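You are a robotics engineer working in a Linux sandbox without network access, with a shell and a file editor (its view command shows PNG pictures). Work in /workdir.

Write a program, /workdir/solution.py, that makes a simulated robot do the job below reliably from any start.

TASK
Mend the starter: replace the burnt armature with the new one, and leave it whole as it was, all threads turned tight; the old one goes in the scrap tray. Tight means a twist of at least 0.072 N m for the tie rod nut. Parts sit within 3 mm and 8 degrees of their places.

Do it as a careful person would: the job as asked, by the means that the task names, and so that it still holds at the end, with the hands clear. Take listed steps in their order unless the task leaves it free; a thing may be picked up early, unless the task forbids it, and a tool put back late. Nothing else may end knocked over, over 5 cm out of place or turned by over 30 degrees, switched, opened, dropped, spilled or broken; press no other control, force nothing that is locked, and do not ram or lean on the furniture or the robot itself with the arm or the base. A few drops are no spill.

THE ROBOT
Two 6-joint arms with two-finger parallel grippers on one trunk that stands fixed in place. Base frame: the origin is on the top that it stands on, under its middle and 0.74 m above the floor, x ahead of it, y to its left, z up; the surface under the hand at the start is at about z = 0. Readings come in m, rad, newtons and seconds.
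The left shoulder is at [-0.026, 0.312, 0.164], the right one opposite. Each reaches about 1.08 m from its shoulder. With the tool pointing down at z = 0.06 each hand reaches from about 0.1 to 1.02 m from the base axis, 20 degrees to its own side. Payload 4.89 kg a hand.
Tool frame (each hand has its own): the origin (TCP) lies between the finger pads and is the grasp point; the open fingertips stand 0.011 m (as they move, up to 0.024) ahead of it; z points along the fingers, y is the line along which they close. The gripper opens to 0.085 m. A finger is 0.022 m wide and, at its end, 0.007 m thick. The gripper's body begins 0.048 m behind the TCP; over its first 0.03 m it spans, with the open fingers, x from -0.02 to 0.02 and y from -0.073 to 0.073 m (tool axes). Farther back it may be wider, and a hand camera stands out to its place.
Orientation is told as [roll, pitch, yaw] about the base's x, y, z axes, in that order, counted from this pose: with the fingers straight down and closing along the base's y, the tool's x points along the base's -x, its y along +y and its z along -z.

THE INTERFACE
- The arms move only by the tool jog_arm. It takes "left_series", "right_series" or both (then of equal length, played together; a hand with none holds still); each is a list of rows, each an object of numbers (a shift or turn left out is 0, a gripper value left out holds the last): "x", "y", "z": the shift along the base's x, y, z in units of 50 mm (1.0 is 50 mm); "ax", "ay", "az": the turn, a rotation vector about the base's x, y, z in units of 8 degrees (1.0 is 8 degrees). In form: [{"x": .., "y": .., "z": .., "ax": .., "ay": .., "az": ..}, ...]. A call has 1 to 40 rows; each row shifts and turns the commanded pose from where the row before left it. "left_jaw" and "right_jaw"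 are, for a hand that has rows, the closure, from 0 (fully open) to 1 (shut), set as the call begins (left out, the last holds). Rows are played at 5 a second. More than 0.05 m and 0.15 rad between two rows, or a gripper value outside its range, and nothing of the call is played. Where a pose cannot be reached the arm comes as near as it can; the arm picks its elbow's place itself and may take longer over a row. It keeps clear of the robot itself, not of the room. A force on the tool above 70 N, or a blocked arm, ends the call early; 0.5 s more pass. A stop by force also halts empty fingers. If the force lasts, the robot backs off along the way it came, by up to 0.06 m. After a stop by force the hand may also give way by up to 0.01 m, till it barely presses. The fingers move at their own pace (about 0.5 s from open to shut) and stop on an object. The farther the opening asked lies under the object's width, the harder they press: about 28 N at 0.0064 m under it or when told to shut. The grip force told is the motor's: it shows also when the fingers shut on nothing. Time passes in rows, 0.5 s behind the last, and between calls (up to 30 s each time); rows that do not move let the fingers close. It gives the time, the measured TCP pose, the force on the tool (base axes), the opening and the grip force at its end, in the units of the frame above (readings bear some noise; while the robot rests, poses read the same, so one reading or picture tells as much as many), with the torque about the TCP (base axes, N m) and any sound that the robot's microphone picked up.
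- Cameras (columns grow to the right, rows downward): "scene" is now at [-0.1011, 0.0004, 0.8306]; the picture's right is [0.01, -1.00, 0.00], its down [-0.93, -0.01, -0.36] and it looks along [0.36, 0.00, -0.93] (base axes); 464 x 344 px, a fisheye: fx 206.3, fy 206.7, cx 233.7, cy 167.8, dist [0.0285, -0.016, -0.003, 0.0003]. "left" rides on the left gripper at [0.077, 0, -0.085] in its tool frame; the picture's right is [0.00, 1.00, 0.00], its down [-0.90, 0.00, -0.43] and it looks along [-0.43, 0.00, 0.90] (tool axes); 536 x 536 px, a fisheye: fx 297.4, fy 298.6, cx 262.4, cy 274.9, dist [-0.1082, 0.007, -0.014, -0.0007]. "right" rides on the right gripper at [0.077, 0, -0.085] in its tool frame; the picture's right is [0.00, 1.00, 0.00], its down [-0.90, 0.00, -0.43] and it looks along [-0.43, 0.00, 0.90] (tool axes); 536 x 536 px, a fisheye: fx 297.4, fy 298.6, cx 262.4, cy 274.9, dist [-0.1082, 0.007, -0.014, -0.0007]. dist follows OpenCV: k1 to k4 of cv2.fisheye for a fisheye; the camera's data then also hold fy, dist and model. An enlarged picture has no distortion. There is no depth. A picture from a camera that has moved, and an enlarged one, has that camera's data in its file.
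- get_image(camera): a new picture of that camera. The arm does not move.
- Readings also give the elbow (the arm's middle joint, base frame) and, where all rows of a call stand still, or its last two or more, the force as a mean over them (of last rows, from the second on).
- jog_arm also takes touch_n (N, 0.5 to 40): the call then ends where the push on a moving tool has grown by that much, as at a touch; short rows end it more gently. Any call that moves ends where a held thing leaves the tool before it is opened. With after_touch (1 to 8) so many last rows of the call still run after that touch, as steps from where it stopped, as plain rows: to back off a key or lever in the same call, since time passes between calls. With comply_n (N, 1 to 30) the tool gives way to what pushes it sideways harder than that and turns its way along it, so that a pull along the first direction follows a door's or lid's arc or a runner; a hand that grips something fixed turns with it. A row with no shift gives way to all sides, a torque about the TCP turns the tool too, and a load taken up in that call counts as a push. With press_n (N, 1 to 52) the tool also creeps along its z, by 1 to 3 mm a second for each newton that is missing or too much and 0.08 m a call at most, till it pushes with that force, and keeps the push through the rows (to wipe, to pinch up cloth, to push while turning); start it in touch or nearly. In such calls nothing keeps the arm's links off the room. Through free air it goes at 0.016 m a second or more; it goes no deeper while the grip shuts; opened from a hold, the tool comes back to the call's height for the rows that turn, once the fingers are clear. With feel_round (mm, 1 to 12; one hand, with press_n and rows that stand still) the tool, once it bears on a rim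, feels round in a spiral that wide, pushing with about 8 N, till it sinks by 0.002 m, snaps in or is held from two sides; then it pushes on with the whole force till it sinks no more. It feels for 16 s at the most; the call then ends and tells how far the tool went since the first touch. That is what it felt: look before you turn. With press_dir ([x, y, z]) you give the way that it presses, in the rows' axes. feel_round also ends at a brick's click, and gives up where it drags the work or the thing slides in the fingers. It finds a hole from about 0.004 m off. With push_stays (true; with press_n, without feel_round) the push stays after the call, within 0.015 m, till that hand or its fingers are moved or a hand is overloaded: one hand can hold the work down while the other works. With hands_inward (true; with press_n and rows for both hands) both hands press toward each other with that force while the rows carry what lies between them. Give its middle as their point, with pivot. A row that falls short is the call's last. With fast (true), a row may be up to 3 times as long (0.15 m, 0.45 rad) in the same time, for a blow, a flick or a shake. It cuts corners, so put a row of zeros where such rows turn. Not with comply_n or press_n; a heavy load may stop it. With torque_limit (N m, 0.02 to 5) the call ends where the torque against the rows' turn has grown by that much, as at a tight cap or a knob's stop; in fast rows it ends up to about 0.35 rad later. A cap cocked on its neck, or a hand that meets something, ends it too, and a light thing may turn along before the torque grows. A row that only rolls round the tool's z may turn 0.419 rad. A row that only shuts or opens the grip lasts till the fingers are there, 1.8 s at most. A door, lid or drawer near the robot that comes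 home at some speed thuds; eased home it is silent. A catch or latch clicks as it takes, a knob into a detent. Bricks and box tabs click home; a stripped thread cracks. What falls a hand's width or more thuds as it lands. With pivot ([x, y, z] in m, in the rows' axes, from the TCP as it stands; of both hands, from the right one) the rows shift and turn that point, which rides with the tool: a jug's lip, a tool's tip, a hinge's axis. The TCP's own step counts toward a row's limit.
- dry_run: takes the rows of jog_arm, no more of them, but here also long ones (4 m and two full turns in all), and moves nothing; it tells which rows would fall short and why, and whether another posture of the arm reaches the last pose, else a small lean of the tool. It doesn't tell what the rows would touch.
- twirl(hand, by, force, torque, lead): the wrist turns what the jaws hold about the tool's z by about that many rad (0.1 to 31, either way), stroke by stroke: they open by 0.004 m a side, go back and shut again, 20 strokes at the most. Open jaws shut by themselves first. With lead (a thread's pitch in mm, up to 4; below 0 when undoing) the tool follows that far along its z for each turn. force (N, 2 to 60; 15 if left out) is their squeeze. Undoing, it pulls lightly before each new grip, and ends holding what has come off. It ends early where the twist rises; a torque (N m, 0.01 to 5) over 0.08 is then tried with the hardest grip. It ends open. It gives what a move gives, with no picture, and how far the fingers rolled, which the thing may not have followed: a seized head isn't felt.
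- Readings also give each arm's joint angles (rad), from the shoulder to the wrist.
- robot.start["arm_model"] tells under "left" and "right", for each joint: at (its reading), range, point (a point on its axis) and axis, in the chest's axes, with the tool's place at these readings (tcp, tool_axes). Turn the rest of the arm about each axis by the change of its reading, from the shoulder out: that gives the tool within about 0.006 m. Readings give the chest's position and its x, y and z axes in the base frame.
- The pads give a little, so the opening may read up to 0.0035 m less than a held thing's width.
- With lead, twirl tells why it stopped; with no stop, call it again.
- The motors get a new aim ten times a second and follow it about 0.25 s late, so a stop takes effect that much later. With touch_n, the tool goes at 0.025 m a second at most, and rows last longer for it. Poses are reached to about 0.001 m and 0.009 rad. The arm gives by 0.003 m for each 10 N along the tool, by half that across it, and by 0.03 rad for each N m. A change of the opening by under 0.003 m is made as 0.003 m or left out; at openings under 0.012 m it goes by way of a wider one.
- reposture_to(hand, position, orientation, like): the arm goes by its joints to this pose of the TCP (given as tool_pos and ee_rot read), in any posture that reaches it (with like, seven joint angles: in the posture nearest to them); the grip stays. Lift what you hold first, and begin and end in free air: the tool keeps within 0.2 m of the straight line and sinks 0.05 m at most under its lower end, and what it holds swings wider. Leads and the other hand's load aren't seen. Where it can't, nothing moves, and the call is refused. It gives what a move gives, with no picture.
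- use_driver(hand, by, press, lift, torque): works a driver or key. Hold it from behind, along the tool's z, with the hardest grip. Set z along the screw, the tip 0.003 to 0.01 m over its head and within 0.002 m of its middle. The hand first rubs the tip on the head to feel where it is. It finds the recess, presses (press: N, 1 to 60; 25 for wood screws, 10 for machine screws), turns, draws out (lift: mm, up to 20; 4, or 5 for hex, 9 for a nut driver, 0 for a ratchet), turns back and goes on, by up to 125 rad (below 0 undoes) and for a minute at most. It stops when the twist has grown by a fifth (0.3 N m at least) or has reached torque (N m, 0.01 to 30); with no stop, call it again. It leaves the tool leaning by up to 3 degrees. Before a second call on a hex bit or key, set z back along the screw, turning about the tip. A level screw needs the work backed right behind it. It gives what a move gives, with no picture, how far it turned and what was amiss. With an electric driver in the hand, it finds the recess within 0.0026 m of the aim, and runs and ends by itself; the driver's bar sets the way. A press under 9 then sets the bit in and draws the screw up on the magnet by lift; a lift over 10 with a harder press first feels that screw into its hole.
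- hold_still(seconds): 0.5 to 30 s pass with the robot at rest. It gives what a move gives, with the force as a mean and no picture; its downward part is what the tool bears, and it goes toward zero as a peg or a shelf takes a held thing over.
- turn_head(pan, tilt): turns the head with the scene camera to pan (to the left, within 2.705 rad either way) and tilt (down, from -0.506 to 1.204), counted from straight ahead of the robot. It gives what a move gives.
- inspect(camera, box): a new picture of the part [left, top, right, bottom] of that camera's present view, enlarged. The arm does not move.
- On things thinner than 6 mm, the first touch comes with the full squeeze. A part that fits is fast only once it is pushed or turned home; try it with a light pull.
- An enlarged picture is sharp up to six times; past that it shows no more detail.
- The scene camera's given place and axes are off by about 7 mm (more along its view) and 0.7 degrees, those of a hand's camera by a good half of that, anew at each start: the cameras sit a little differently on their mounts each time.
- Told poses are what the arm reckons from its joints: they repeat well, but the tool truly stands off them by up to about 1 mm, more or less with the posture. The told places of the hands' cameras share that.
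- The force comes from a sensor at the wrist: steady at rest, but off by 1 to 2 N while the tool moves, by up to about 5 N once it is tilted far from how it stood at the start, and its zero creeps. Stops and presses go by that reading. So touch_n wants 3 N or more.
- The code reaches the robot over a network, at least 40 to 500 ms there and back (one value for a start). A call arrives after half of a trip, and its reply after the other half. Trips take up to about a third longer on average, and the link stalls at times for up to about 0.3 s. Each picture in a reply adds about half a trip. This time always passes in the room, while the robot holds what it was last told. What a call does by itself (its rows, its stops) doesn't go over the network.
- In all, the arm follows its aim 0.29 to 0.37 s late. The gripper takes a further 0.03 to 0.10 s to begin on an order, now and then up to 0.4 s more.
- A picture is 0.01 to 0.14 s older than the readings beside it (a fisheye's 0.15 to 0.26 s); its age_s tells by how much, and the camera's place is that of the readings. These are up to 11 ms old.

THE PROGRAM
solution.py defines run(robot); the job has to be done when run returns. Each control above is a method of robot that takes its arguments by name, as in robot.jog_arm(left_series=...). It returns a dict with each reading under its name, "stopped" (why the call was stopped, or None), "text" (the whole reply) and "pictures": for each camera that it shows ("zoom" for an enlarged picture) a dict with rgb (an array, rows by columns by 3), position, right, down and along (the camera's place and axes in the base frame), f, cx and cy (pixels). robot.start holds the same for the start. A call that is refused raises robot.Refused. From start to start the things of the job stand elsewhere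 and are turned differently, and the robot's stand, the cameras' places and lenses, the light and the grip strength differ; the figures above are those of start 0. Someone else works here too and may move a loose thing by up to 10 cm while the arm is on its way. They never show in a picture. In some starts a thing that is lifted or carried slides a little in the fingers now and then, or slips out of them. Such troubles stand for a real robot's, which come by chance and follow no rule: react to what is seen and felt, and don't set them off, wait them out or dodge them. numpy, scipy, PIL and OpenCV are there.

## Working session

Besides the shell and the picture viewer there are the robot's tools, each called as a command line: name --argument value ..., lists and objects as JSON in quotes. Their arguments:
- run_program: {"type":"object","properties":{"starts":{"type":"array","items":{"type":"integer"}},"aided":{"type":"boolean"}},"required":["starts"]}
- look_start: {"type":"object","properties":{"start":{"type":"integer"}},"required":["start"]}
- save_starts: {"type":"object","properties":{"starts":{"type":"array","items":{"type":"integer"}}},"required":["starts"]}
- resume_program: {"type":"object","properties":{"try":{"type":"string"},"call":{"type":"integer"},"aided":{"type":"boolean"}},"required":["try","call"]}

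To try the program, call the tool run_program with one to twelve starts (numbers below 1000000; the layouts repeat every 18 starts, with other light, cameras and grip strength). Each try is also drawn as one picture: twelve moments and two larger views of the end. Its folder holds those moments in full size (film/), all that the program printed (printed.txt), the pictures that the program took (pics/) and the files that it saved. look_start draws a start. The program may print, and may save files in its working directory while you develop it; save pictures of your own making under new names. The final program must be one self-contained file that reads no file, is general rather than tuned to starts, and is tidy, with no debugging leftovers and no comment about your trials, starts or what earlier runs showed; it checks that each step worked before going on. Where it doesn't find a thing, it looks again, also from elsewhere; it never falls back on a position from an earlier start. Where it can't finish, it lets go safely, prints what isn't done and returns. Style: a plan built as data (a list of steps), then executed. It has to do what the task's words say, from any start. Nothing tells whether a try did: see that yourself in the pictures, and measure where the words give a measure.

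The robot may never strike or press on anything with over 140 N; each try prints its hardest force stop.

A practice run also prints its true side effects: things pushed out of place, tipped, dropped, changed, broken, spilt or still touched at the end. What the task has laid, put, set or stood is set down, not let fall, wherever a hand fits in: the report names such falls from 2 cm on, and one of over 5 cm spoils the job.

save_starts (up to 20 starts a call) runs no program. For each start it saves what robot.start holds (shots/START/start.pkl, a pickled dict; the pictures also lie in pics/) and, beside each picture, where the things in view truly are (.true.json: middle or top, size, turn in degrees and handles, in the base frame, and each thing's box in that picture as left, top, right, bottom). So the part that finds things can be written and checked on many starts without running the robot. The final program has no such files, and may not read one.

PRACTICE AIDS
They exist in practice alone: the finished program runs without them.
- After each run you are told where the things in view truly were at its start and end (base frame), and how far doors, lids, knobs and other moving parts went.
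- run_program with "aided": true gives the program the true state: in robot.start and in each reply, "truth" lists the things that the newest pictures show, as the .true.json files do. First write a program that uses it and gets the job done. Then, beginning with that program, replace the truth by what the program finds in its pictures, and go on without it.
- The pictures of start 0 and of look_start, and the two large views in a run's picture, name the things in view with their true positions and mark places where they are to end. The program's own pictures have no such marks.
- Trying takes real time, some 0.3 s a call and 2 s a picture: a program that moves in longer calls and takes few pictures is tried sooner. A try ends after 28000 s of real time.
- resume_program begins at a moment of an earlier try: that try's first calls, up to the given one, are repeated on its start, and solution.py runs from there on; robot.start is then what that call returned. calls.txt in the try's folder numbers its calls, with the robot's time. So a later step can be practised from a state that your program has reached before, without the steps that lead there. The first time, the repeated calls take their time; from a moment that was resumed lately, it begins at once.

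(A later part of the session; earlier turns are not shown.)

```bash
cd /workdir; ls; ls dev runs; cat dev/base.py; cat dev/kin.py
```

```text
dev
pics
runs
shots
solution.py
start0
dev:
base.py
kin.py
mont.py
top.py

runs:
002_start0
003_start0
004_start0
005_start0
006_start0
007_start0
008_start0
009_start0
010_start1
010_start12
010_start16
010_start20
010_start21
010_start24
010_start27
010_start28
010_start4
010_start5
010_start7
010_start8
import numpy as np, cv2, json, pickle, time
T0=time.time()
from scipy.spatial.transform import Rotation as Rot
R0 = np.diag([-1.0, 1.0, -1.0])
def rot_of(rpy): return Rot.from_euler('xyz', rpy).as_matrix() @ R0
def rpy_of(R): return Rot.from_matrix(R @ R0.T).as_euler('xyz')
def Rz(a): return Rot.from_rotvec([0,0,a]).as_matrix()
def Ry(a): return Rot.from_rotvec([0,a,0]).as_matrix()
def Rx(a): return Rot.from_rotvec([a,0,0]).as_matrix()
class H:
    def __init__(s, robot, side):
        s.r=robot; s.side=side; s.last=robot.start
    def upd(s, o):
        s.last=o; return o
    @property
    def p(s): return np.array(s.last[s.side+'_tool_pos'])
    @property
    def R(s): return rot_of(s.last[s.side+'_ee_rot'])
    def show(s, tag=''):
        o=s.last; k=s.side
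        print(tag,'W%.0f'%(time.time()-T0),'t',o['time'],'p',o[k+'_tool_pos'],'r',o[k+'_ee_rot'],'F',o[k+'_force'],'M',o[k+'_moment'],'w',o[k+'_grip_width'],'gf',o[k+'_gripper_force'],'STOP',str(o['stopped'])[:70])
    def go(s, p, R=None, jaw=None, step=0.04, **kw):
        p=np.array(p,float); R=s.R if R is None else R
        d=p-s.p; w=Rot.from_matrix(R@s.R.T).as_rotvec()
        n=int(max(1,np.ceil(np.linalg.norm(d)/step),np.ceil(np.linalg.norm(w)/0.14)))
        row=dict(zip(['x','y','z','ax','ay','az'],map(float,np.r_[d/n/0.05,w/n/np.radians(8)])))
        if jaw is not None: kw[s.side+'_jaw']=jaw
        while n>0:
            m=min(n,40); n-=m
            s.upd(s.r.jog_arm(**{s.side+'_series':[row]*m},**kw))
            if s.last['stopped']: break
        return s.last
def project(cam, P):
    P=np.atleast_2d(np.asarray(P,float))-np.asarray(cam['position'])
    x,y,z=P@np.asarray(cam['right']),P@np.asarray(cam['down']),P@np.asarray(cam['along'])
    if cam.get('model')=='fisheye':
        r=np.hypot(x,y)+1e-12; t=np.arctan2(r,z); k=cam['dist']
        d=t*(1+k[0]*t**2+k[1]*t**4+k[2]*t**6+k[3]*t**8)
        return np.c_[cam['cx']+cam['f']*d*x/r, cam['cy']+cam['fy']*d*y/r]
    return np.c_[cam['cx']+cam['f']*x/z, cam['cy']+cam.get('fy',cam['f'])*y/z]
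def camof(h):
    R=h.R; c=dict(h.r.start['pictures'][h.side]) if 'pictures' in h.r.start and h.side in h.r.start['pictures'] else dict(f=297.4,fy=298.6,cx=262.4,cy=274.9,dist=[-0.1082,0.007,-0.014,-0.0007],model='fisheye')
    c.update(position=h.p+R@[0.077,0,-0.085],right=R@[0,1,0],down=R@[-0.902,0,-0.431],along=R@[-0.431,0,0.902]); return c
def zoom(h,P,rad):
    c=camof(h); uv=project(c,P)[0]; d=np.linalg.norm(np.asarray(P)-c['position']); s=max(30,c['f']*rad/d)
    b=[int(max(0,uv[0]-s)),int(max(0,uv[1]-s)),int(min(535,uv[0]+s)),int(min(535,uv[1]+s))]
    return h.r.inspect(camera=h.side,box=b)
def truth(o,name): return [t for t in o['truth'] if t['name']==name] if isinstance(o['truth'],list) else [t for t in o['truth']['things'] if t['name']==name]
def jw(w): return float(np.clip(1-w/0.085,0,1))
def extra(o):
    known=('time','left_','right_','chest','head pan')
    return [l for l in o['text'].split('\n') if not l.startswith(known)]
def grip(h,w,n=4):
    h.upd(h.r.jog_arm(**{h.side+'_series':[{}]*n,h.side+'_jaw':jw(w)})); h.show('grip')
def tr(h,*names):
    o=h.r.get_image(camera='scene')
    for n in names: print('   ',[(t['name'],t['centre'],t['yaw'],t['tilt'],t['foot_top_z']) for t in truth(o,n)])
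def pt(o,*names):
    for n in names: print('   ',[(t['name'],t['centre'],t['yaw'],t['tilt'],t['foot_top_z']) for t in truth(o,n)])
def path(h,pts,**kw):
    rows=[];p=h.p
    for q in pts:
        d=(np.array(q)-p)/0.05; rows.append(dict(x=float(d[0]),y=float(d[1]),z=float(d[2]))); p=np.array(q)
    return h.upd(h.r.jog_arm(**{h.side+'_series':rows},**kw))
def roll(h,ang,w=None,wait=0,rate=0.41,dz=0,**kw):
    n=int(np.ceil(abs(ang)/rate)); z=h.R[:,2]*ang/n/np.radians(8)
    z=np.array([0,0,-1.])*ang/n/np.radians(8)
    rows=[{}]*wait+[dict(az=float(z[2]))]*n
    if dz: rows=rows+[dict(z=dz/0.05)]
    if w is not None: kw[h.side+'_jaw']=jw(w)
    h.upd(h.r.jog_arm(**{h.side+'_series':rows},**kw)); h.show('roll %.2f'%ang); e=extra(h.last)
    print('      q6',h.last[h.side+'_joint angles'][6],e)
import sys; sys.path.insert(0,'/workdir/dev')
from base import *
def ik(side,p,R,flip=False):
    """mirror left to right; returns dict of points"""
    p=np.array(p,float); m=1 if side=='right' else -1
    M=np.diag([1,m,1.]); p=M@p; z=M@R[:,2]; xcam=M@R[:,0]; yy=M@R[:,1]
    B=np.array([0.06,-0.42,0.164])
    w3=p-0.242*0-0.242*z   # wrist 2/3 crossing
    d=w3-B; r=np.hypot(d[0],d[1])
    if r<0.136: return None
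    q0=np.arctan2(d[1],d[0])-np.arcsin(0.134/r)
    u=np.array([np.cos(q0),np.sin(q0),0]); n=np.array([-np.sin(q0),np.cos(q0),0])
    a=np.cross(n,z); a/=np.linalg.norm(a)
    a=-a if not flip else a   # direction from w2 to w3
    w2=w3-0.1*a
    rho=(w2-B)@u; h=w2[2]-B[2]; D=np.hypot(rho,h)
    if D>0.8169 or D<0.118: return None
    e=np.arctan2(h,rho)+np.arccos((0.425**2+D*D-0.392**2)/(2*0.425*D))
    E=B+0.425*(np.cos(e)*u+np.sin(e)*np.array([0,0,1]))
    w1=w2-0.127*n
    caps=dict(sh=(B+0.038*n,B+0.158*n,0.06),up=(B+0.138*n,E+0.138*n,0.05),el=(E+0.0*n,E+0.147*n,0.06),fo=(E+0.007*n,w1,0.04),w1=(w1-0.02*n,w2,0.042),w2=(w2-0.01*a,w3+0.01*a,0.042),w3=(w3-0.02*z,p-0.08*z,0.042),cam=(p-0.1*z+0.04*xcam,p-0.1*z+0.08*xcam,0.025),gr=(p-0.05*z-0.05*yy,p-0.05*z+0.05*yy,0.022))
    return dict(q0=q0,q1=np.pi/2-e,D=D,caps={k:(M@a_,M@b_,r_) for k,(a_,b_,r_) in caps.items()},elbow=M@(E+0.007*n))
def segd(a,b,c,d):
    t=np.linspace(0,1,25)[:,None]; P=a+t*(b-a); v=d-c
    s=np.clip((P-c)@v/max(v@v,1e-9),0,1)[:,None]
    return np.linalg.norm(P-c-s*v,axis=1).min()
if __name__=='__main__':
    k=ik('right',[0.2881,-0.3774,0.3323],R0); print(k['q0'],k['q1'],k['elbow'])
    k=ik('left',[0.3889, -0.0158, 0.3839],R0); print(k['q0'],k['q1'],k['elbow'])
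    k=ik('right',[0.3052, -0.2516, 0.2502],rot_of([-0.007, -0.555, -0.024])); print(k['q0'],k['q1'],k['elbow'],k['caps'])
    for s in range(18):
        T={}
        for c in ['scene','left','right']:
            for t in json.load(open(f'shots/{s}/pics/000_{c}.true.json'))['things']: T[t['name']]=t
        S=np.array(T['end cover']['centre']) if 'end cover' in T else np.array([0.305,-0.435,0]); S[2]=0
        A=np.array(T['new armature']['centre']);A[2]=0
        tr=np.array(T['scrap tray']['centre']) if 'scrap tray' in T else S+[0.03,-0.18,0]; tr[2]=0
        obs={'S':(S,S+[0,0,0.10],0.035),'S2':(S+[0,-0.039,0.13],S+[0,0.039,0.13],0.012),'S3':(S+[-0.02,0,0.122],S+[0.02,0,0.122],0.012),'A':(A,A+[0,0,0.1],0.015)}
        print('--',s,S[:2],A[:2])
        for nm,p in [('nutL',S+[0,0.039,0.153]),('nutR',S+[0,-0.039,0.153]),('ctr',S+[0,0,0.11]),('hi',S+[0,0,0.24]),('tray',tr+[0,0,0.11]),('arm',A+[0,0,0.11])]:
            row=f'{nm:5s}'
            for side,flip in [('right',False),('right',True),('left',False)]:
                k=ik(side,p,R0,flip)
                if k is None: row+=' |'+'unreach'.ljust(36); continue
                C=k['caps']
                wall=min(min(a[1],b[1])-r-(S[1]-0.31) for a,b,r in C.values())
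                ob=min((segd(C[c][0],C[c][1],o[0],o[1])-C[c][2]-o[2],c+on) for c in ['sh','up','fo','w1','w2'] for on,o in obs.items())
                sf=min(segd(*C[c][:2],*C[e][:2])-C[c][2]-C[e][2] for c in ['sh','up'] for e in ['cam','gr','w3'])
                row+=f" |q0{k['q0']:5.2f} w{wall*1000:4.0f} o{ob[0]*1000:4.0f}{ob[1]:5s} s{sf*1000:4.0f}    "
            print(row)
```

```bash
cd /workdir; cat solution.py; cat dev/top.py dev/mont.py; ls runs/010_start8 runs/010_start8/pics
```

```text
import numpy as np, cv2, json, pickle, time
T0=time.time()
from scipy.spatial.transform import Rotation as Rot
R0 = np.diag([-1.0, 1.0, -1.0])
def rot_of(rpy): return Rot.from_euler('xyz', rpy).as_matrix() @ R0
def rpy_of(R): return Rot.from_matrix(R @ R0.T).as_euler('xyz')
def Rz(a): return Rot.from_rotvec([0,0,a]).as_matrix()
def Ry(a): return Rot.from_rotvec([0,a,0]).as_matrix()
def Rx(a): return Rot.from_rotvec([a,0,0]).as_matrix()
class H:
    def __init__(s, robot, side):
        s.r=robot; s.side=side; s.last=robot.start
    def upd(s, o):
        s.last=o; return o
    @property
    def p(s): return np.array(s.last[s.side+'_tool_pos'])
    @property
    def R(s): return rot_of(s.last[s.side+'_ee_rot'])
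    def show(s, tag=''):
        o=s.last; k=s.side
        print(tag,'W%.0f'%(time.time()-T0),'t',o['time'],'p',o[k+'_tool_pos'],'r',o[k+'_ee_rot'],'F',o[k+'_force'],'M',o[k+'_moment'],'w',o[k+'_grip_width'],'gf',o[k+'_gripper_force'],'STOP',str(o['stopped'])[:70])
    def go(s, p, R=None, jaw=None, step=0.04, **kw):
        p=np.array(p,float); R=s.R if R is None else R
        d=p-s.p; w=Rot.from_matrix(R@s.R.T).as_rotvec()
        n=int(max(1,np.ceil(np.linalg.norm(d)/step),np.ceil(np.linalg.norm(w)/0.14)))
        row=dict(zip(['x','y','z','ax','ay','az'],map(float,np.r_[d/n/0.05,w/n/np.radians(8)])))
        if jaw is not None: kw[s.side+'_jaw']=jaw
        while n>0:
            m=min(n,40); n-=m
            s.upd(s.r.jog_arm(**{s.side+'_series':[row]*m},**kw))
            if s.last['stopped']: break
        return s.last
def project(cam, P):
    P=np.atleast_2d(np.asarray(P,float))-np.asarray(cam['position'])
    x,y,z=P@np.asarray(cam['right']),P@np.asarray(cam['down']),P@np.asarray(cam['along'])
    if cam.get('model')=='fisheye':
        r=np.hypot(x,y)+1e-12; t=np.arctan2(r,z); k=cam['dist']
        d=t*(1+k[0]*t**2+k[1]*t**4+k[2]*t**6+k[3]*t**8)
        return np.c_[cam['cx']+cam['f']*d*x/r, cam['cy']+cam['fy']*d*y/r]
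    return np.c_[cam['cx']+cam['f']*x/z, cam['cy']+cam.get('fy',cam['f'])*y/z]
def camof(h):
    R=h.R; c=dict(h.r.start['pictures'][h.side]) if 'pictures' in h.r.start and h.side in h.r.start['pictures'] else dict(f=297.4,fy=298.6,cx=262.4,cy=274.9,dist=[-0.1082,0.007,-0.014,-0.0007],model='fisheye')
    c.update(position=h.p+R@[0.077,0,-0.085],right=R@[0,1,0],down=R@[-0.902,0,-0.431],along=R@[-0.431,0,0.902]); return c
def zoom(h,P,rad):
    c=camof(h); uv=project(c,P)[0]; d=np.linalg.norm(np.asarray(P)-c['position']); s=max(30,c['f']*rad/d)
    b=[int(max(0,uv[0]-s)),int(max(0,uv[1]-s)),int(min(535,uv[0]+s)),int(min(535,uv[1]+s))]
    return h.r.inspect(camera=h.side,box=b)
def truth(o,name): return [t for t in o['truth'] if t['name']==name] if isinstance(o['truth'],list) else [t for t in o['truth']['things'] if t['name']==name]
def jw(w): return float(np.clip(1-w/0.085,0,1))
def extra(o):
    known=('time','left_','right_','chest','head pan')
    return [l for l in o['text'].split('\n') if not l.startswith(known)]
def grip(h,w,n=4):
    h.upd(h.r.jog_arm(**{h.side+'_series':[{}]*n,h.side+'_jaw':jw(w)})); h.show('grip')
def tr(h,*names):
    o=h.r.get_image(camera='scene')
    for n in names: print('   ',[(t['name'],t['centre'],t['yaw'],t['tilt'],t['foot_top_z']) for t in truth(o,n)])
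def pt(o,*names):
    for n in names: print('   ',[(t['name'],t['centre'],t['yaw'],t['tilt'],t['foot_top_z']) for t in truth(o,n)])
def path(h,pts,**kw):
    rows=[];p=h.p
    for q in pts:
        d=(np.array(q)-p)/0.05; rows.append(dict(x=float(d[0]),y=float(d[1]),z=float(d[2]))); p=np.array(q)
    return h.upd(h.r.jog_arm(**{h.side+'_series':rows},**kw))
def roll(h,ang,w=None,wait=0,rate=0.41,dz=0,**kw):
    n=int(np.ceil(abs(ang)/rate)); z=h.R[:,2]*ang/n/np.radians(8)
    z=np.array([0,0,-1.])*ang/n/np.radians(8)
    rows=[{}]*wait+[dict(az=float(z[2]))]*n
    if dz: rows=rows+[dict(z=dz/0.05)]
    if w is not None: kw[h.side+'_jaw']=jw(w)
    h.upd(h.r.jog_arm(**{h.side+'_series':rows},**kw)); h.show('roll %.2f'%ang); e=extra(h.last)
    print('      q6',h.last[h.side+'_joint angles'][6],e)
def run(robot):
    r=H(robot,'right'); l=H(robot,'left')
    K={}
    def note(o,tag):
        for t in o.get('truth',[]):
            if 'centre' not in t: continue
            k=t['name']
            if k in('tie rod nut','thrust collar'): continue
            v=(t['centre'],t['yaw'],t['tilt'])
            if k in K and (np.abs(np.array(K[k][0])-v[0]).max()>0.0025 or abs(K[k][2]-v[2])>2): print('  MOVED',tag,l.last['time'],k,K[k],'->',v)
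            K[k]=v
        return o
    note(robot.start,'start')
    l.go([0.35,0.15,0.4],R0); r.last=l.last
    r.go([0.33,-0.33,0.65],R0); r.show()
    r.go([0.13,-0.12,0.69],Rz(0.9)@R0); r.show()
    l.last=r.last
    robot.turn_head(pan=-0.6,tilt=1.1)
    note(robot.get_image(camera='scene'),'scene')
    note(robot.inspect(camera='scene',box=[150,70,320,240]),'scene')
    C=np.array(K['starter case'][0]);C[2]=0
    h=l
    if np.hypot(C[0]-0.06,C[1]-0.42)>0.85:
        h=r; r.go([0.33,-0.33,0.65],R0); r.go([0.35,-0.33,0.35],R0)
    h.go(C+[0,0.1,0.33],Rz(np.pi/2)@R0); note(robot.get_image(camera=h.side),'over')
    for yaw,z in [(90,0.25),(90,0.18),(0,0.18),(-90,0.18)]:
        h.go(C+[0,0,z],Rz(np.radians(yaw))@R0); robot.hold_still(seconds=0.5); note(zoom(h,C+[0,0,0.13],0.065),'cal')
    h.show('cal')
    h.go(C+[0,0,0.22],R0)
    for rep in range(2):
        if K['new armature'][2]>10: break
        A=np.array(K['new armature'][0]); A[2]-=0.054
        if h is l and np.hypot(A[0]-0.06,A[1]-0.42)>0.87: break
        R=Rz(np.pi/2 if A[1]<C[1] else 0)@R0
        h.go(A+[0,0,0.22],R,jaw=jw(0.05)); h.go(A+[0,0,0.17],R); note(zoom(h,A+[0,0,0.08],0.05),'above')
        A2=np.array(K['new armature'][0]); A2[2]-=0.054
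        if np.abs(A2-A).max()>0.003: continue
        for k in range(3):
            h.go(A+[0,0,0.13],R); print('   err',np.round((h.p-A-[0,0,0.13])*1000,1),np.round(Rot.from_matrix(h.R@R.T).as_rotvec()*1000))
        h.go(A+[0,0,0.1095],R,step=0.01); grip(h,0); h.go(A+[0,0,0.27],R,step=0.03); h.show('up'); note(zoom(h,h.p+[0,0,-0.03],0.04),'up')
        h.go(C+[0,0.1,0.27],R); h.show('carried'); h.go(A+[0,0,0.27],R); h.go(A+[0,0,0.125],R); h.show('back'); note(zoom(h,h.p+[0,0,-0.03],0.04),'back')
        h.go(A+[0,0,0.10],R,touch_n=4,step=0.002); h.show('down'); grip(h,0.05); h.go(A+[0,0,0.2],R); note(robot.get_image(camera=h.side),'left')
import sys; sys.path.insert(0,'/workdir/dev')
from base import *
def ortho(cam,x0,x1,y0,y1,z=0,res=0.002):
    xs=np.arange(x1,x0,-res); ys=np.arange(y1,y0,-res)
    X,Y=np.meshgrid(xs,ys,indexing='ij')
    uv=project(cam,np.c_[X.ravel(),Y.ravel(),np.full(X.size,z)]).astype(np.float32).reshape(*X.shape,2)
    return cv2.remap(cam['rgb'],uv[...,0],uv[...,1],cv2.INTER_LINEAR)
if __name__=='__main__':
    ims=[]
    for s in [0,4,12,16]:
        d=pickle.load(open(f'/workdir/shots/{s}/start.pkl','rb'))
        im=ortho(d['pictures']['right'],-0.1,0.8,-0.9,0.0).copy()
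        for k in range(10):
            cv2.line(im,(k*50,0),(k*50,449),(0,255,0),1); cv2.putText(im,f'{-k*0.1:.1f}',(k*50+2,12),0,0.4,(255,255,0)); cv2.line(im,(0,k*50),(8,k*50),(0,255,0),1);cv2.putText(im,f'{0.8-k*0.1:.1f}',(10,k*50+4),0,0.4,(255,255,0))
        ims.append(im)
    cv2.imwrite('/tmp/m.png',np.hstack(ims)[...,::-1])
import sys
from PIL import Image
# mont.py out cols [rot] files
out=sys.argv[1]; cols=int(sys.argv[2]); fs=sys.argv[3:]
rot=False
if fs[0]=='rot': rot=True; fs=fs[1:]
sz=None
if fs[0].isdigit(): sz=int(fs[0]); fs=fs[1:]
ims=[Image.open(f).convert('RGB') for f in fs]
if sz: ims=[i.resize((sz,int(i.size[1]*sz/i.size[0])),Image.LANCZOS) for i in ims]
if rot: ims=[i.rotate(180) for i in ims]
w=max(i.size[0] for i in ims); h=max(i.size[1] for i in ims)
W=Image.new('RGB',(w*cols,h*((len(ims)+cols-1)//cols)))
for k,i in enumerate(ims): W.paste(i,(w*(k%cols),h*(k//cols)))
W.save(out)
runs/010_start8:
calls.txt
film
film.png
pics
printed.txt
solution.py

runs/010_start8/pics:
000_left.json
000_left.png
000_right.json
000_right.png
000_scene.json
000_scene.png
006_scene.json
006_scene.png
007_zoom.json
007_zoom.png
009_left.json
009_left.png
013_zoom.json
013_zoom.png
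016_zoom.json
016_zoom.png
020_zoom.json
020_zoom.png
024_zoom.json
024_zoom.png
```

```bash
cd /workdir; for s in 1 4 5 7 8 12 16 20 21 24 27 28; do echo $s $(ls runs/010_start$s/pics | grep png | tr '\n' ' '); done; python3 dev/mont.py /tmp/m.png 3 runs/010_start{1,4,5,8,12,16}/pics/*6_scene.png; python3 dev/mont.py /tmp/m2.png 3 runs/010_start{1,4,5,8,12,16}/pics/007_zoom.png
```

```text
1 000_left.png 000_right.png 000_scene.png 006_scene.png 007_zoom.png 009_left.png 013_zoom.png 016_zoom.png 020_zoom.png 025_zoom.png 030_zoom.png 039_zoom.png 044_zoom.png 049_left.png 053_zoom.png 062_zoom.png 067_zoom.png 072_left.png
4 000_left.png 000_right.png 000_scene.png 006_scene.png 007_zoom.png 009_left.png 013_zoom.png 016_zoom.png 020_zoom.png 024_zoom.png 029_zoom.png 037_zoom.png 042_zoom.png 047_left.png 050_zoom.png 058_zoom.png 063_zoom.png 068_left.png
5 000_left.png 000_right.png 000_scene.png 006_scene.png 007_zoom.png 012_right.png 016_zoom.png 019_zoom.png 023_zoom.png 027_zoom.png 032_zoom.png 041_zoom.png 046_zoom.png 051_right.png 054_zoom.png 063_zoom.png 068_zoom.png 073_right.png
7 000_left.png 000_right.png 000_scene.png 006_scene.png 007_zoom.png 009_left.png 013_zoom.png 016_zoom.png 020_zoom.png 024_zoom.png 029_zoom.png 037_zoom.png 042_zoom.png 047_left.png 051_zoom.png 059_zoom.png 064_zoom.png 069_left.png
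8 000_left.png 000_right.png 000_scene.png 006_scene.png 007_zoom.png 009_left.png 013_zoom.png 016_zoom.png 020_zoom.png 024_zoom.png
12 000_left.png 000_right.png 000_scene.png 006_scene.png 007_zoom.png 009_left.png 013_zoom.png 016_zoom.png 020_zoom.png 024_zoom.png 029_zoom.png 037_zoom.png 042_zoom.png 047_left.png 050_zoom.png 059_zoom.png 063_zoom.png 069_left.png
16 000_left.png 000_right.png 000_scene.png 006_scene.png 007_zoom.png
20 000_left.png 000_right.png 000_scene.png 006_scene.png 007_zoom.png 009_left.png 013_zoom.png 016_zoom.png 020_zoom.png 024_zoom.png 029_zoom.png 037_zoom.png 042_zoom.png 047_left.png 051_zoom.png 059_zoom.png 064_zoom.png 069_left.png
21 000_left.png 000_right.png 000_scene.png 006_scene.png 007_zoom.png 009_left.png 013_zoom.png 016_zoom.png 020_zoom.png 024_zoom.png 029_zoom.png 037_zoom.png 042_zoom.png 047_left.png 051_zoom.png 059_zoom.png 064_zoom.png 069_left.png
24 000_left.png 000_right.png 000_scene.png 006_scene.png 007_zoom.png 009_left.png 013_zoom.png 016_zoom.png 020_zoom.png 024_zoom.png 029_zoom.png 037_zoom.png 042_zoom.png 047_left.png 051_zoom.png 059_zoom.png 064_zoom.png 069_left.png
27 000_left.png 000_right.png 000_scene.png 006_scene.png 007_zoom.png 009_left.png 013_zoom.png 016_zoom.png 020_zoom.png 024_zoom.png 029_zoom.png 037_zoom.png 042_zoom.png 047_left.png 050_zoom.png 059_zoom.png 063_zoom.png 068_left.png
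28 000_left.png 000_right.png 000_scene.png 006_scene.png 007_zoom.png 009_left.png 013_zoom.png 016_zoom.png 020_zoom.png 024_zoom.png 029_zoom.png 037_zoom.png 042_zoom.png 047_left.png 050_zoom.png 059_zoom.png 063_zoom.png 068_left.png
```

View /tmp/m.png

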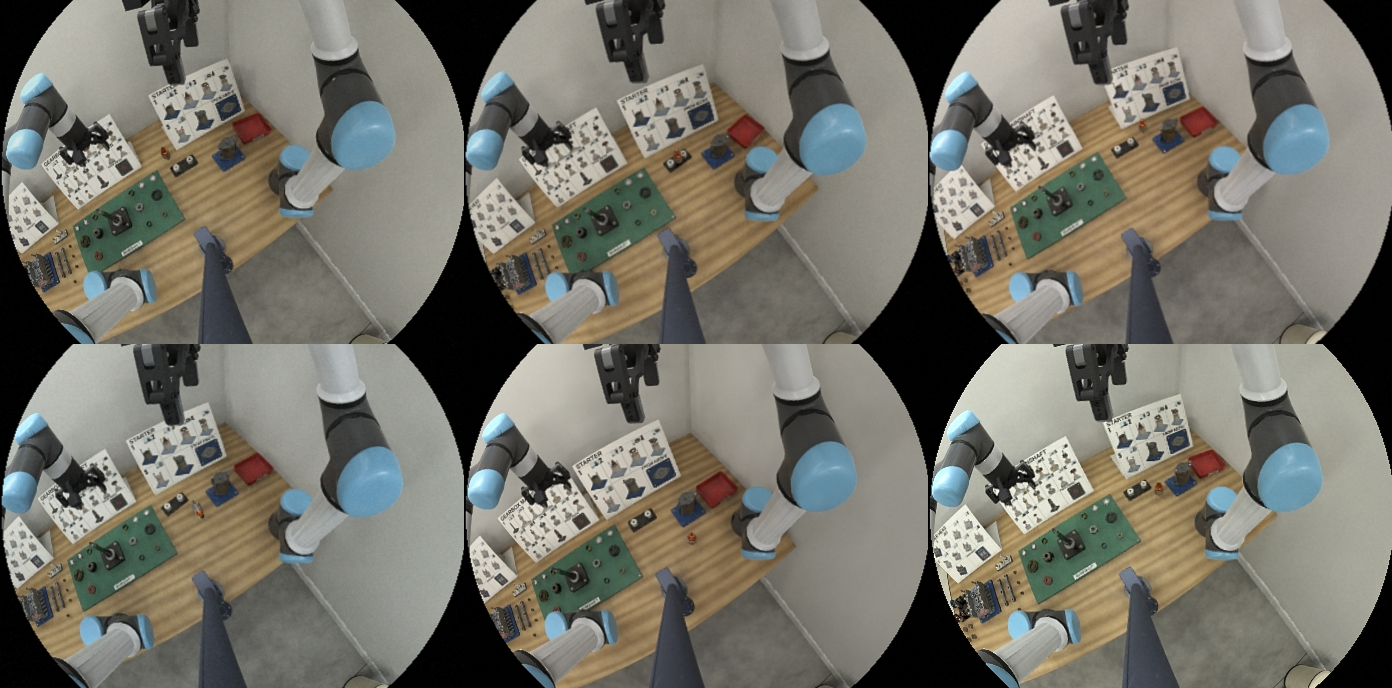

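View /tmp/m2.png

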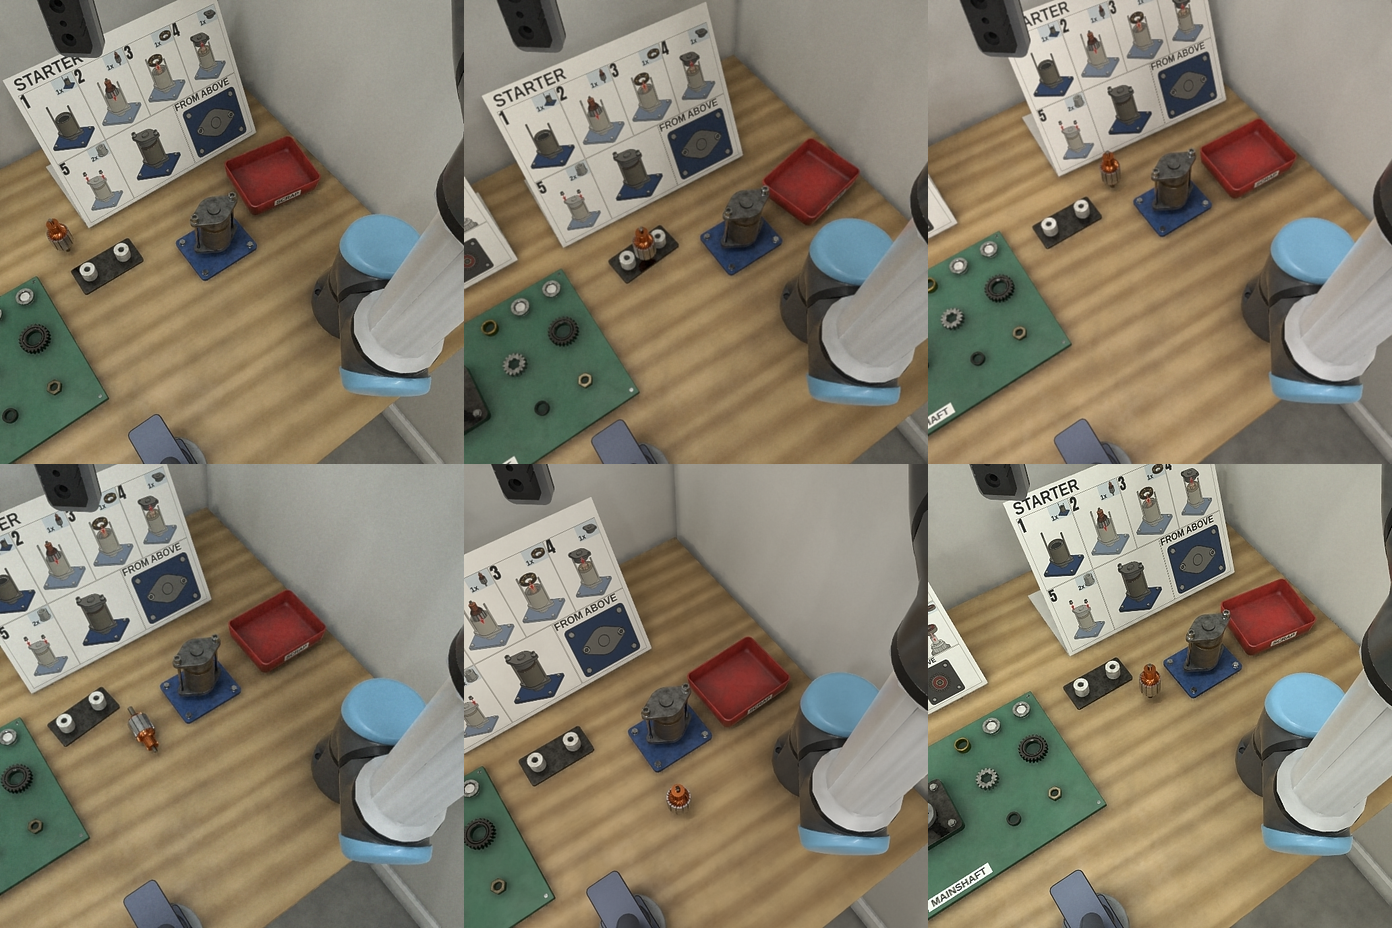

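```bash
cd /workdir; P=runs/010_start4/pics; python3 dev/mont.py /tmp/m.png 3 $P/009_left.png $P/013_zoom.png $P/016_zoom.png $P/020_zoom.png $P/024_zoom.png $P/029_zoom.png; cat $P/016_zoom.json; cat $P/009_left.json
```

```text
{"position": [0.2549, -0.4621, 0.2663], "right": [-1.0, 0.0002, 0.0009], "down": [0.0006, 0.9034, 0.4289], "along": [-0.0007, 0.4289, -0.9034], "f": 516.0, "cx": 271.6, "cy": 214.5, "age_s": 0.177}{"position": [0.2551, -0.3629, 0.4155], "right": [-1.0, -0.0001, 0.001], "down": [0.0003, 0.9004, 0.4352], "along": [-0.001, 0.4352, -0.9004], "f": 297.4, "cx": 262.4, "cy": 274.9, "fy": 298.6, "dist": [-0.1082, 0.007, -0.014, -0.0007], "model": "fisheye", "age_s": 0.173}
```

View /tmp/m.png

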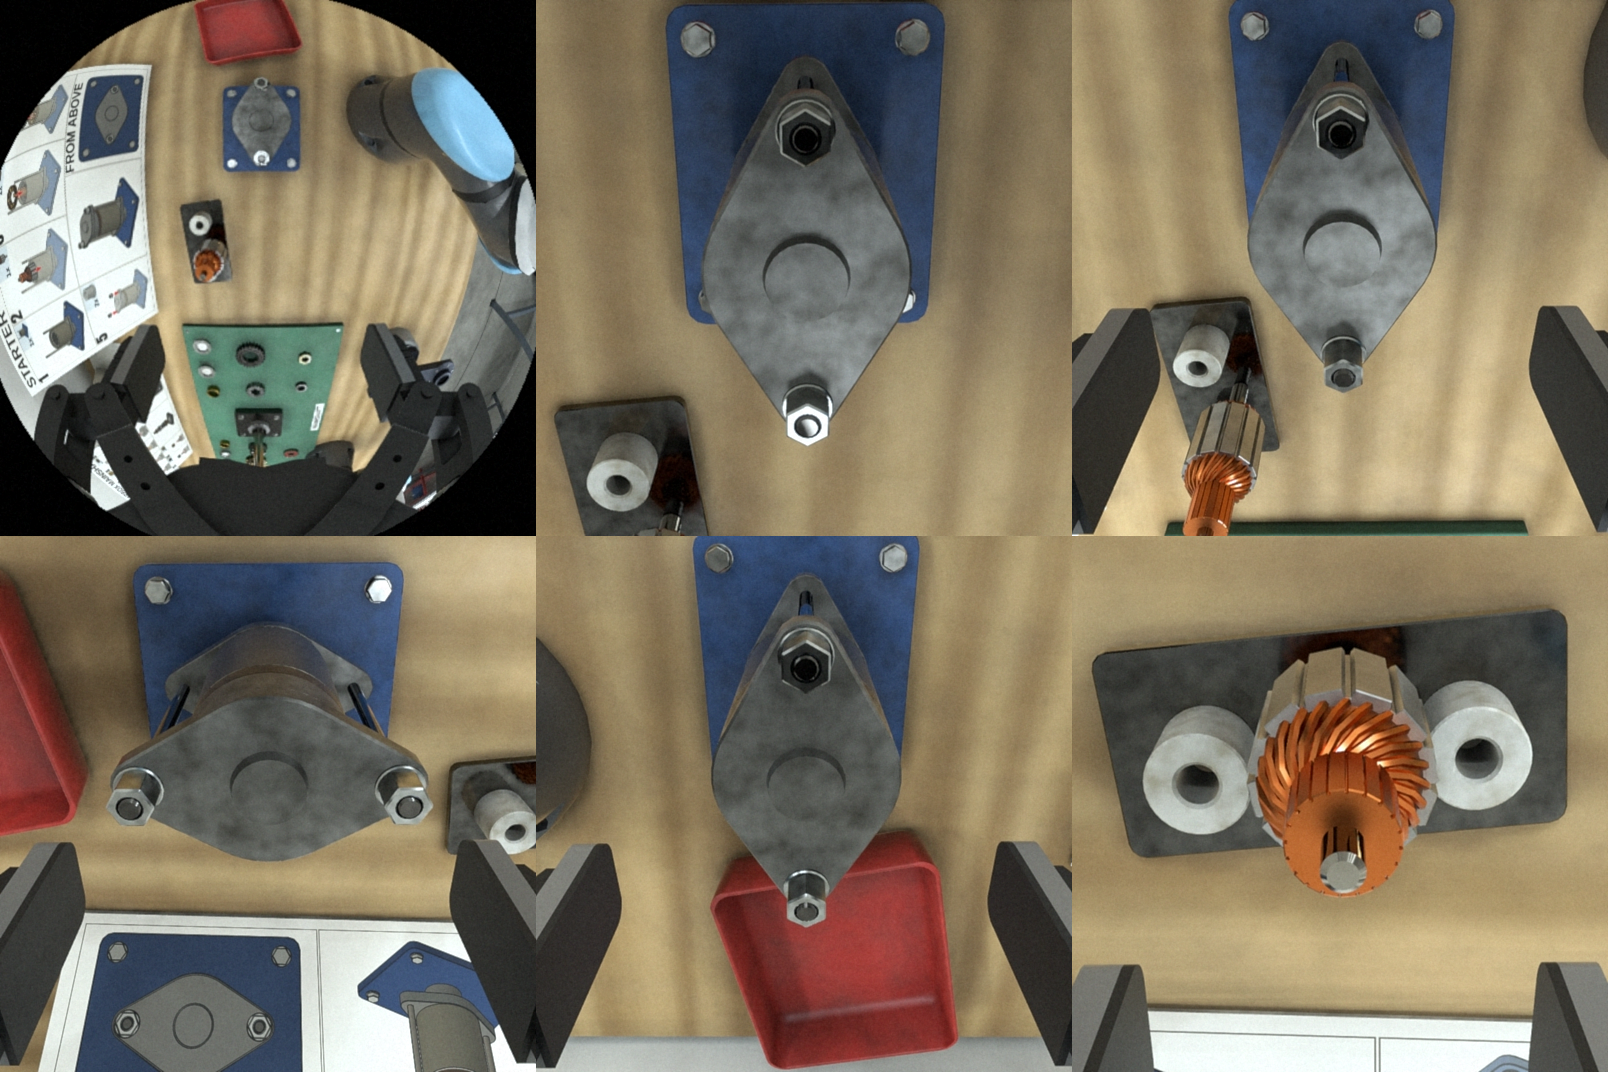

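```bash
cd /workdir; for r in 002 003 004 005 006 007 008 009; do echo $r $(ls runs/${r}_start0/pics | grep png | tr '\n' ' '); done; python3 dev/mont.py /tmp/m.png 5 320 $(ls runs/006_start0/pics/*zoom.png)
```

```text
002 000_left.png 000_right.png 000_scene.png 005_right.png 006_zoom.png 007_zoom.png 008_zoom.png 009_zoom.png 010_zoom.png 012_right.png 013_zoom.png
003 000_left.png 000_right.png 000_scene.png 003_zoom.png 005_zoom.png 006_zoom.png 009_zoom.png 010_zoom.png 014_zoom.png 021_zoom.png 022_zoom.png 027_zoom.png 029_zoom.png
004 000_left.png 000_right.png 000_scene.png 005_scene.png 010_zoom.png 012_zoom.png 015_zoom.png 018_zoom.png 021_zoom.png
005 022_zoom.png 028_zoom.png 032_zoom.png 047_zoom.png 050_zoom.png 053_zoom.png 056_zoom.png 061_zoom.png
006 063_zoom.png 070_zoom.png 073_zoom.png 078_zoom.png 083_zoom.png 085_zoom.png 089_zoom.png 096_zoom.png 099_zoom.png 103_zoom.png 110_zoom.png 114_zoom.png 116_zoom.png 119_zoom.png
007 121_zoom.png 128_left.png 131_left.png 134_left.png 137_left.png 140_left.png 143_left.png 147_left.png 150_left.png 152_left.png
008 122_zoom.png 127_left.png 130_left.png 132_left.png 135_left.png 136_zoom.png 140_zoom.png 143_zoom.png 146_zoom.png 149_zoom.png 151_left.png 154_zoom.png 163_left.png 165_left.png 168_zoom.png 175_zoom.png 177_left.png 180_zoom.png 188_zoom.png 190_zoom.png
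009 191_zoom.png 195_left.png 198_left.png 202_left.png 205_left.png 208_left.png 210_left.png 222_left.png
```

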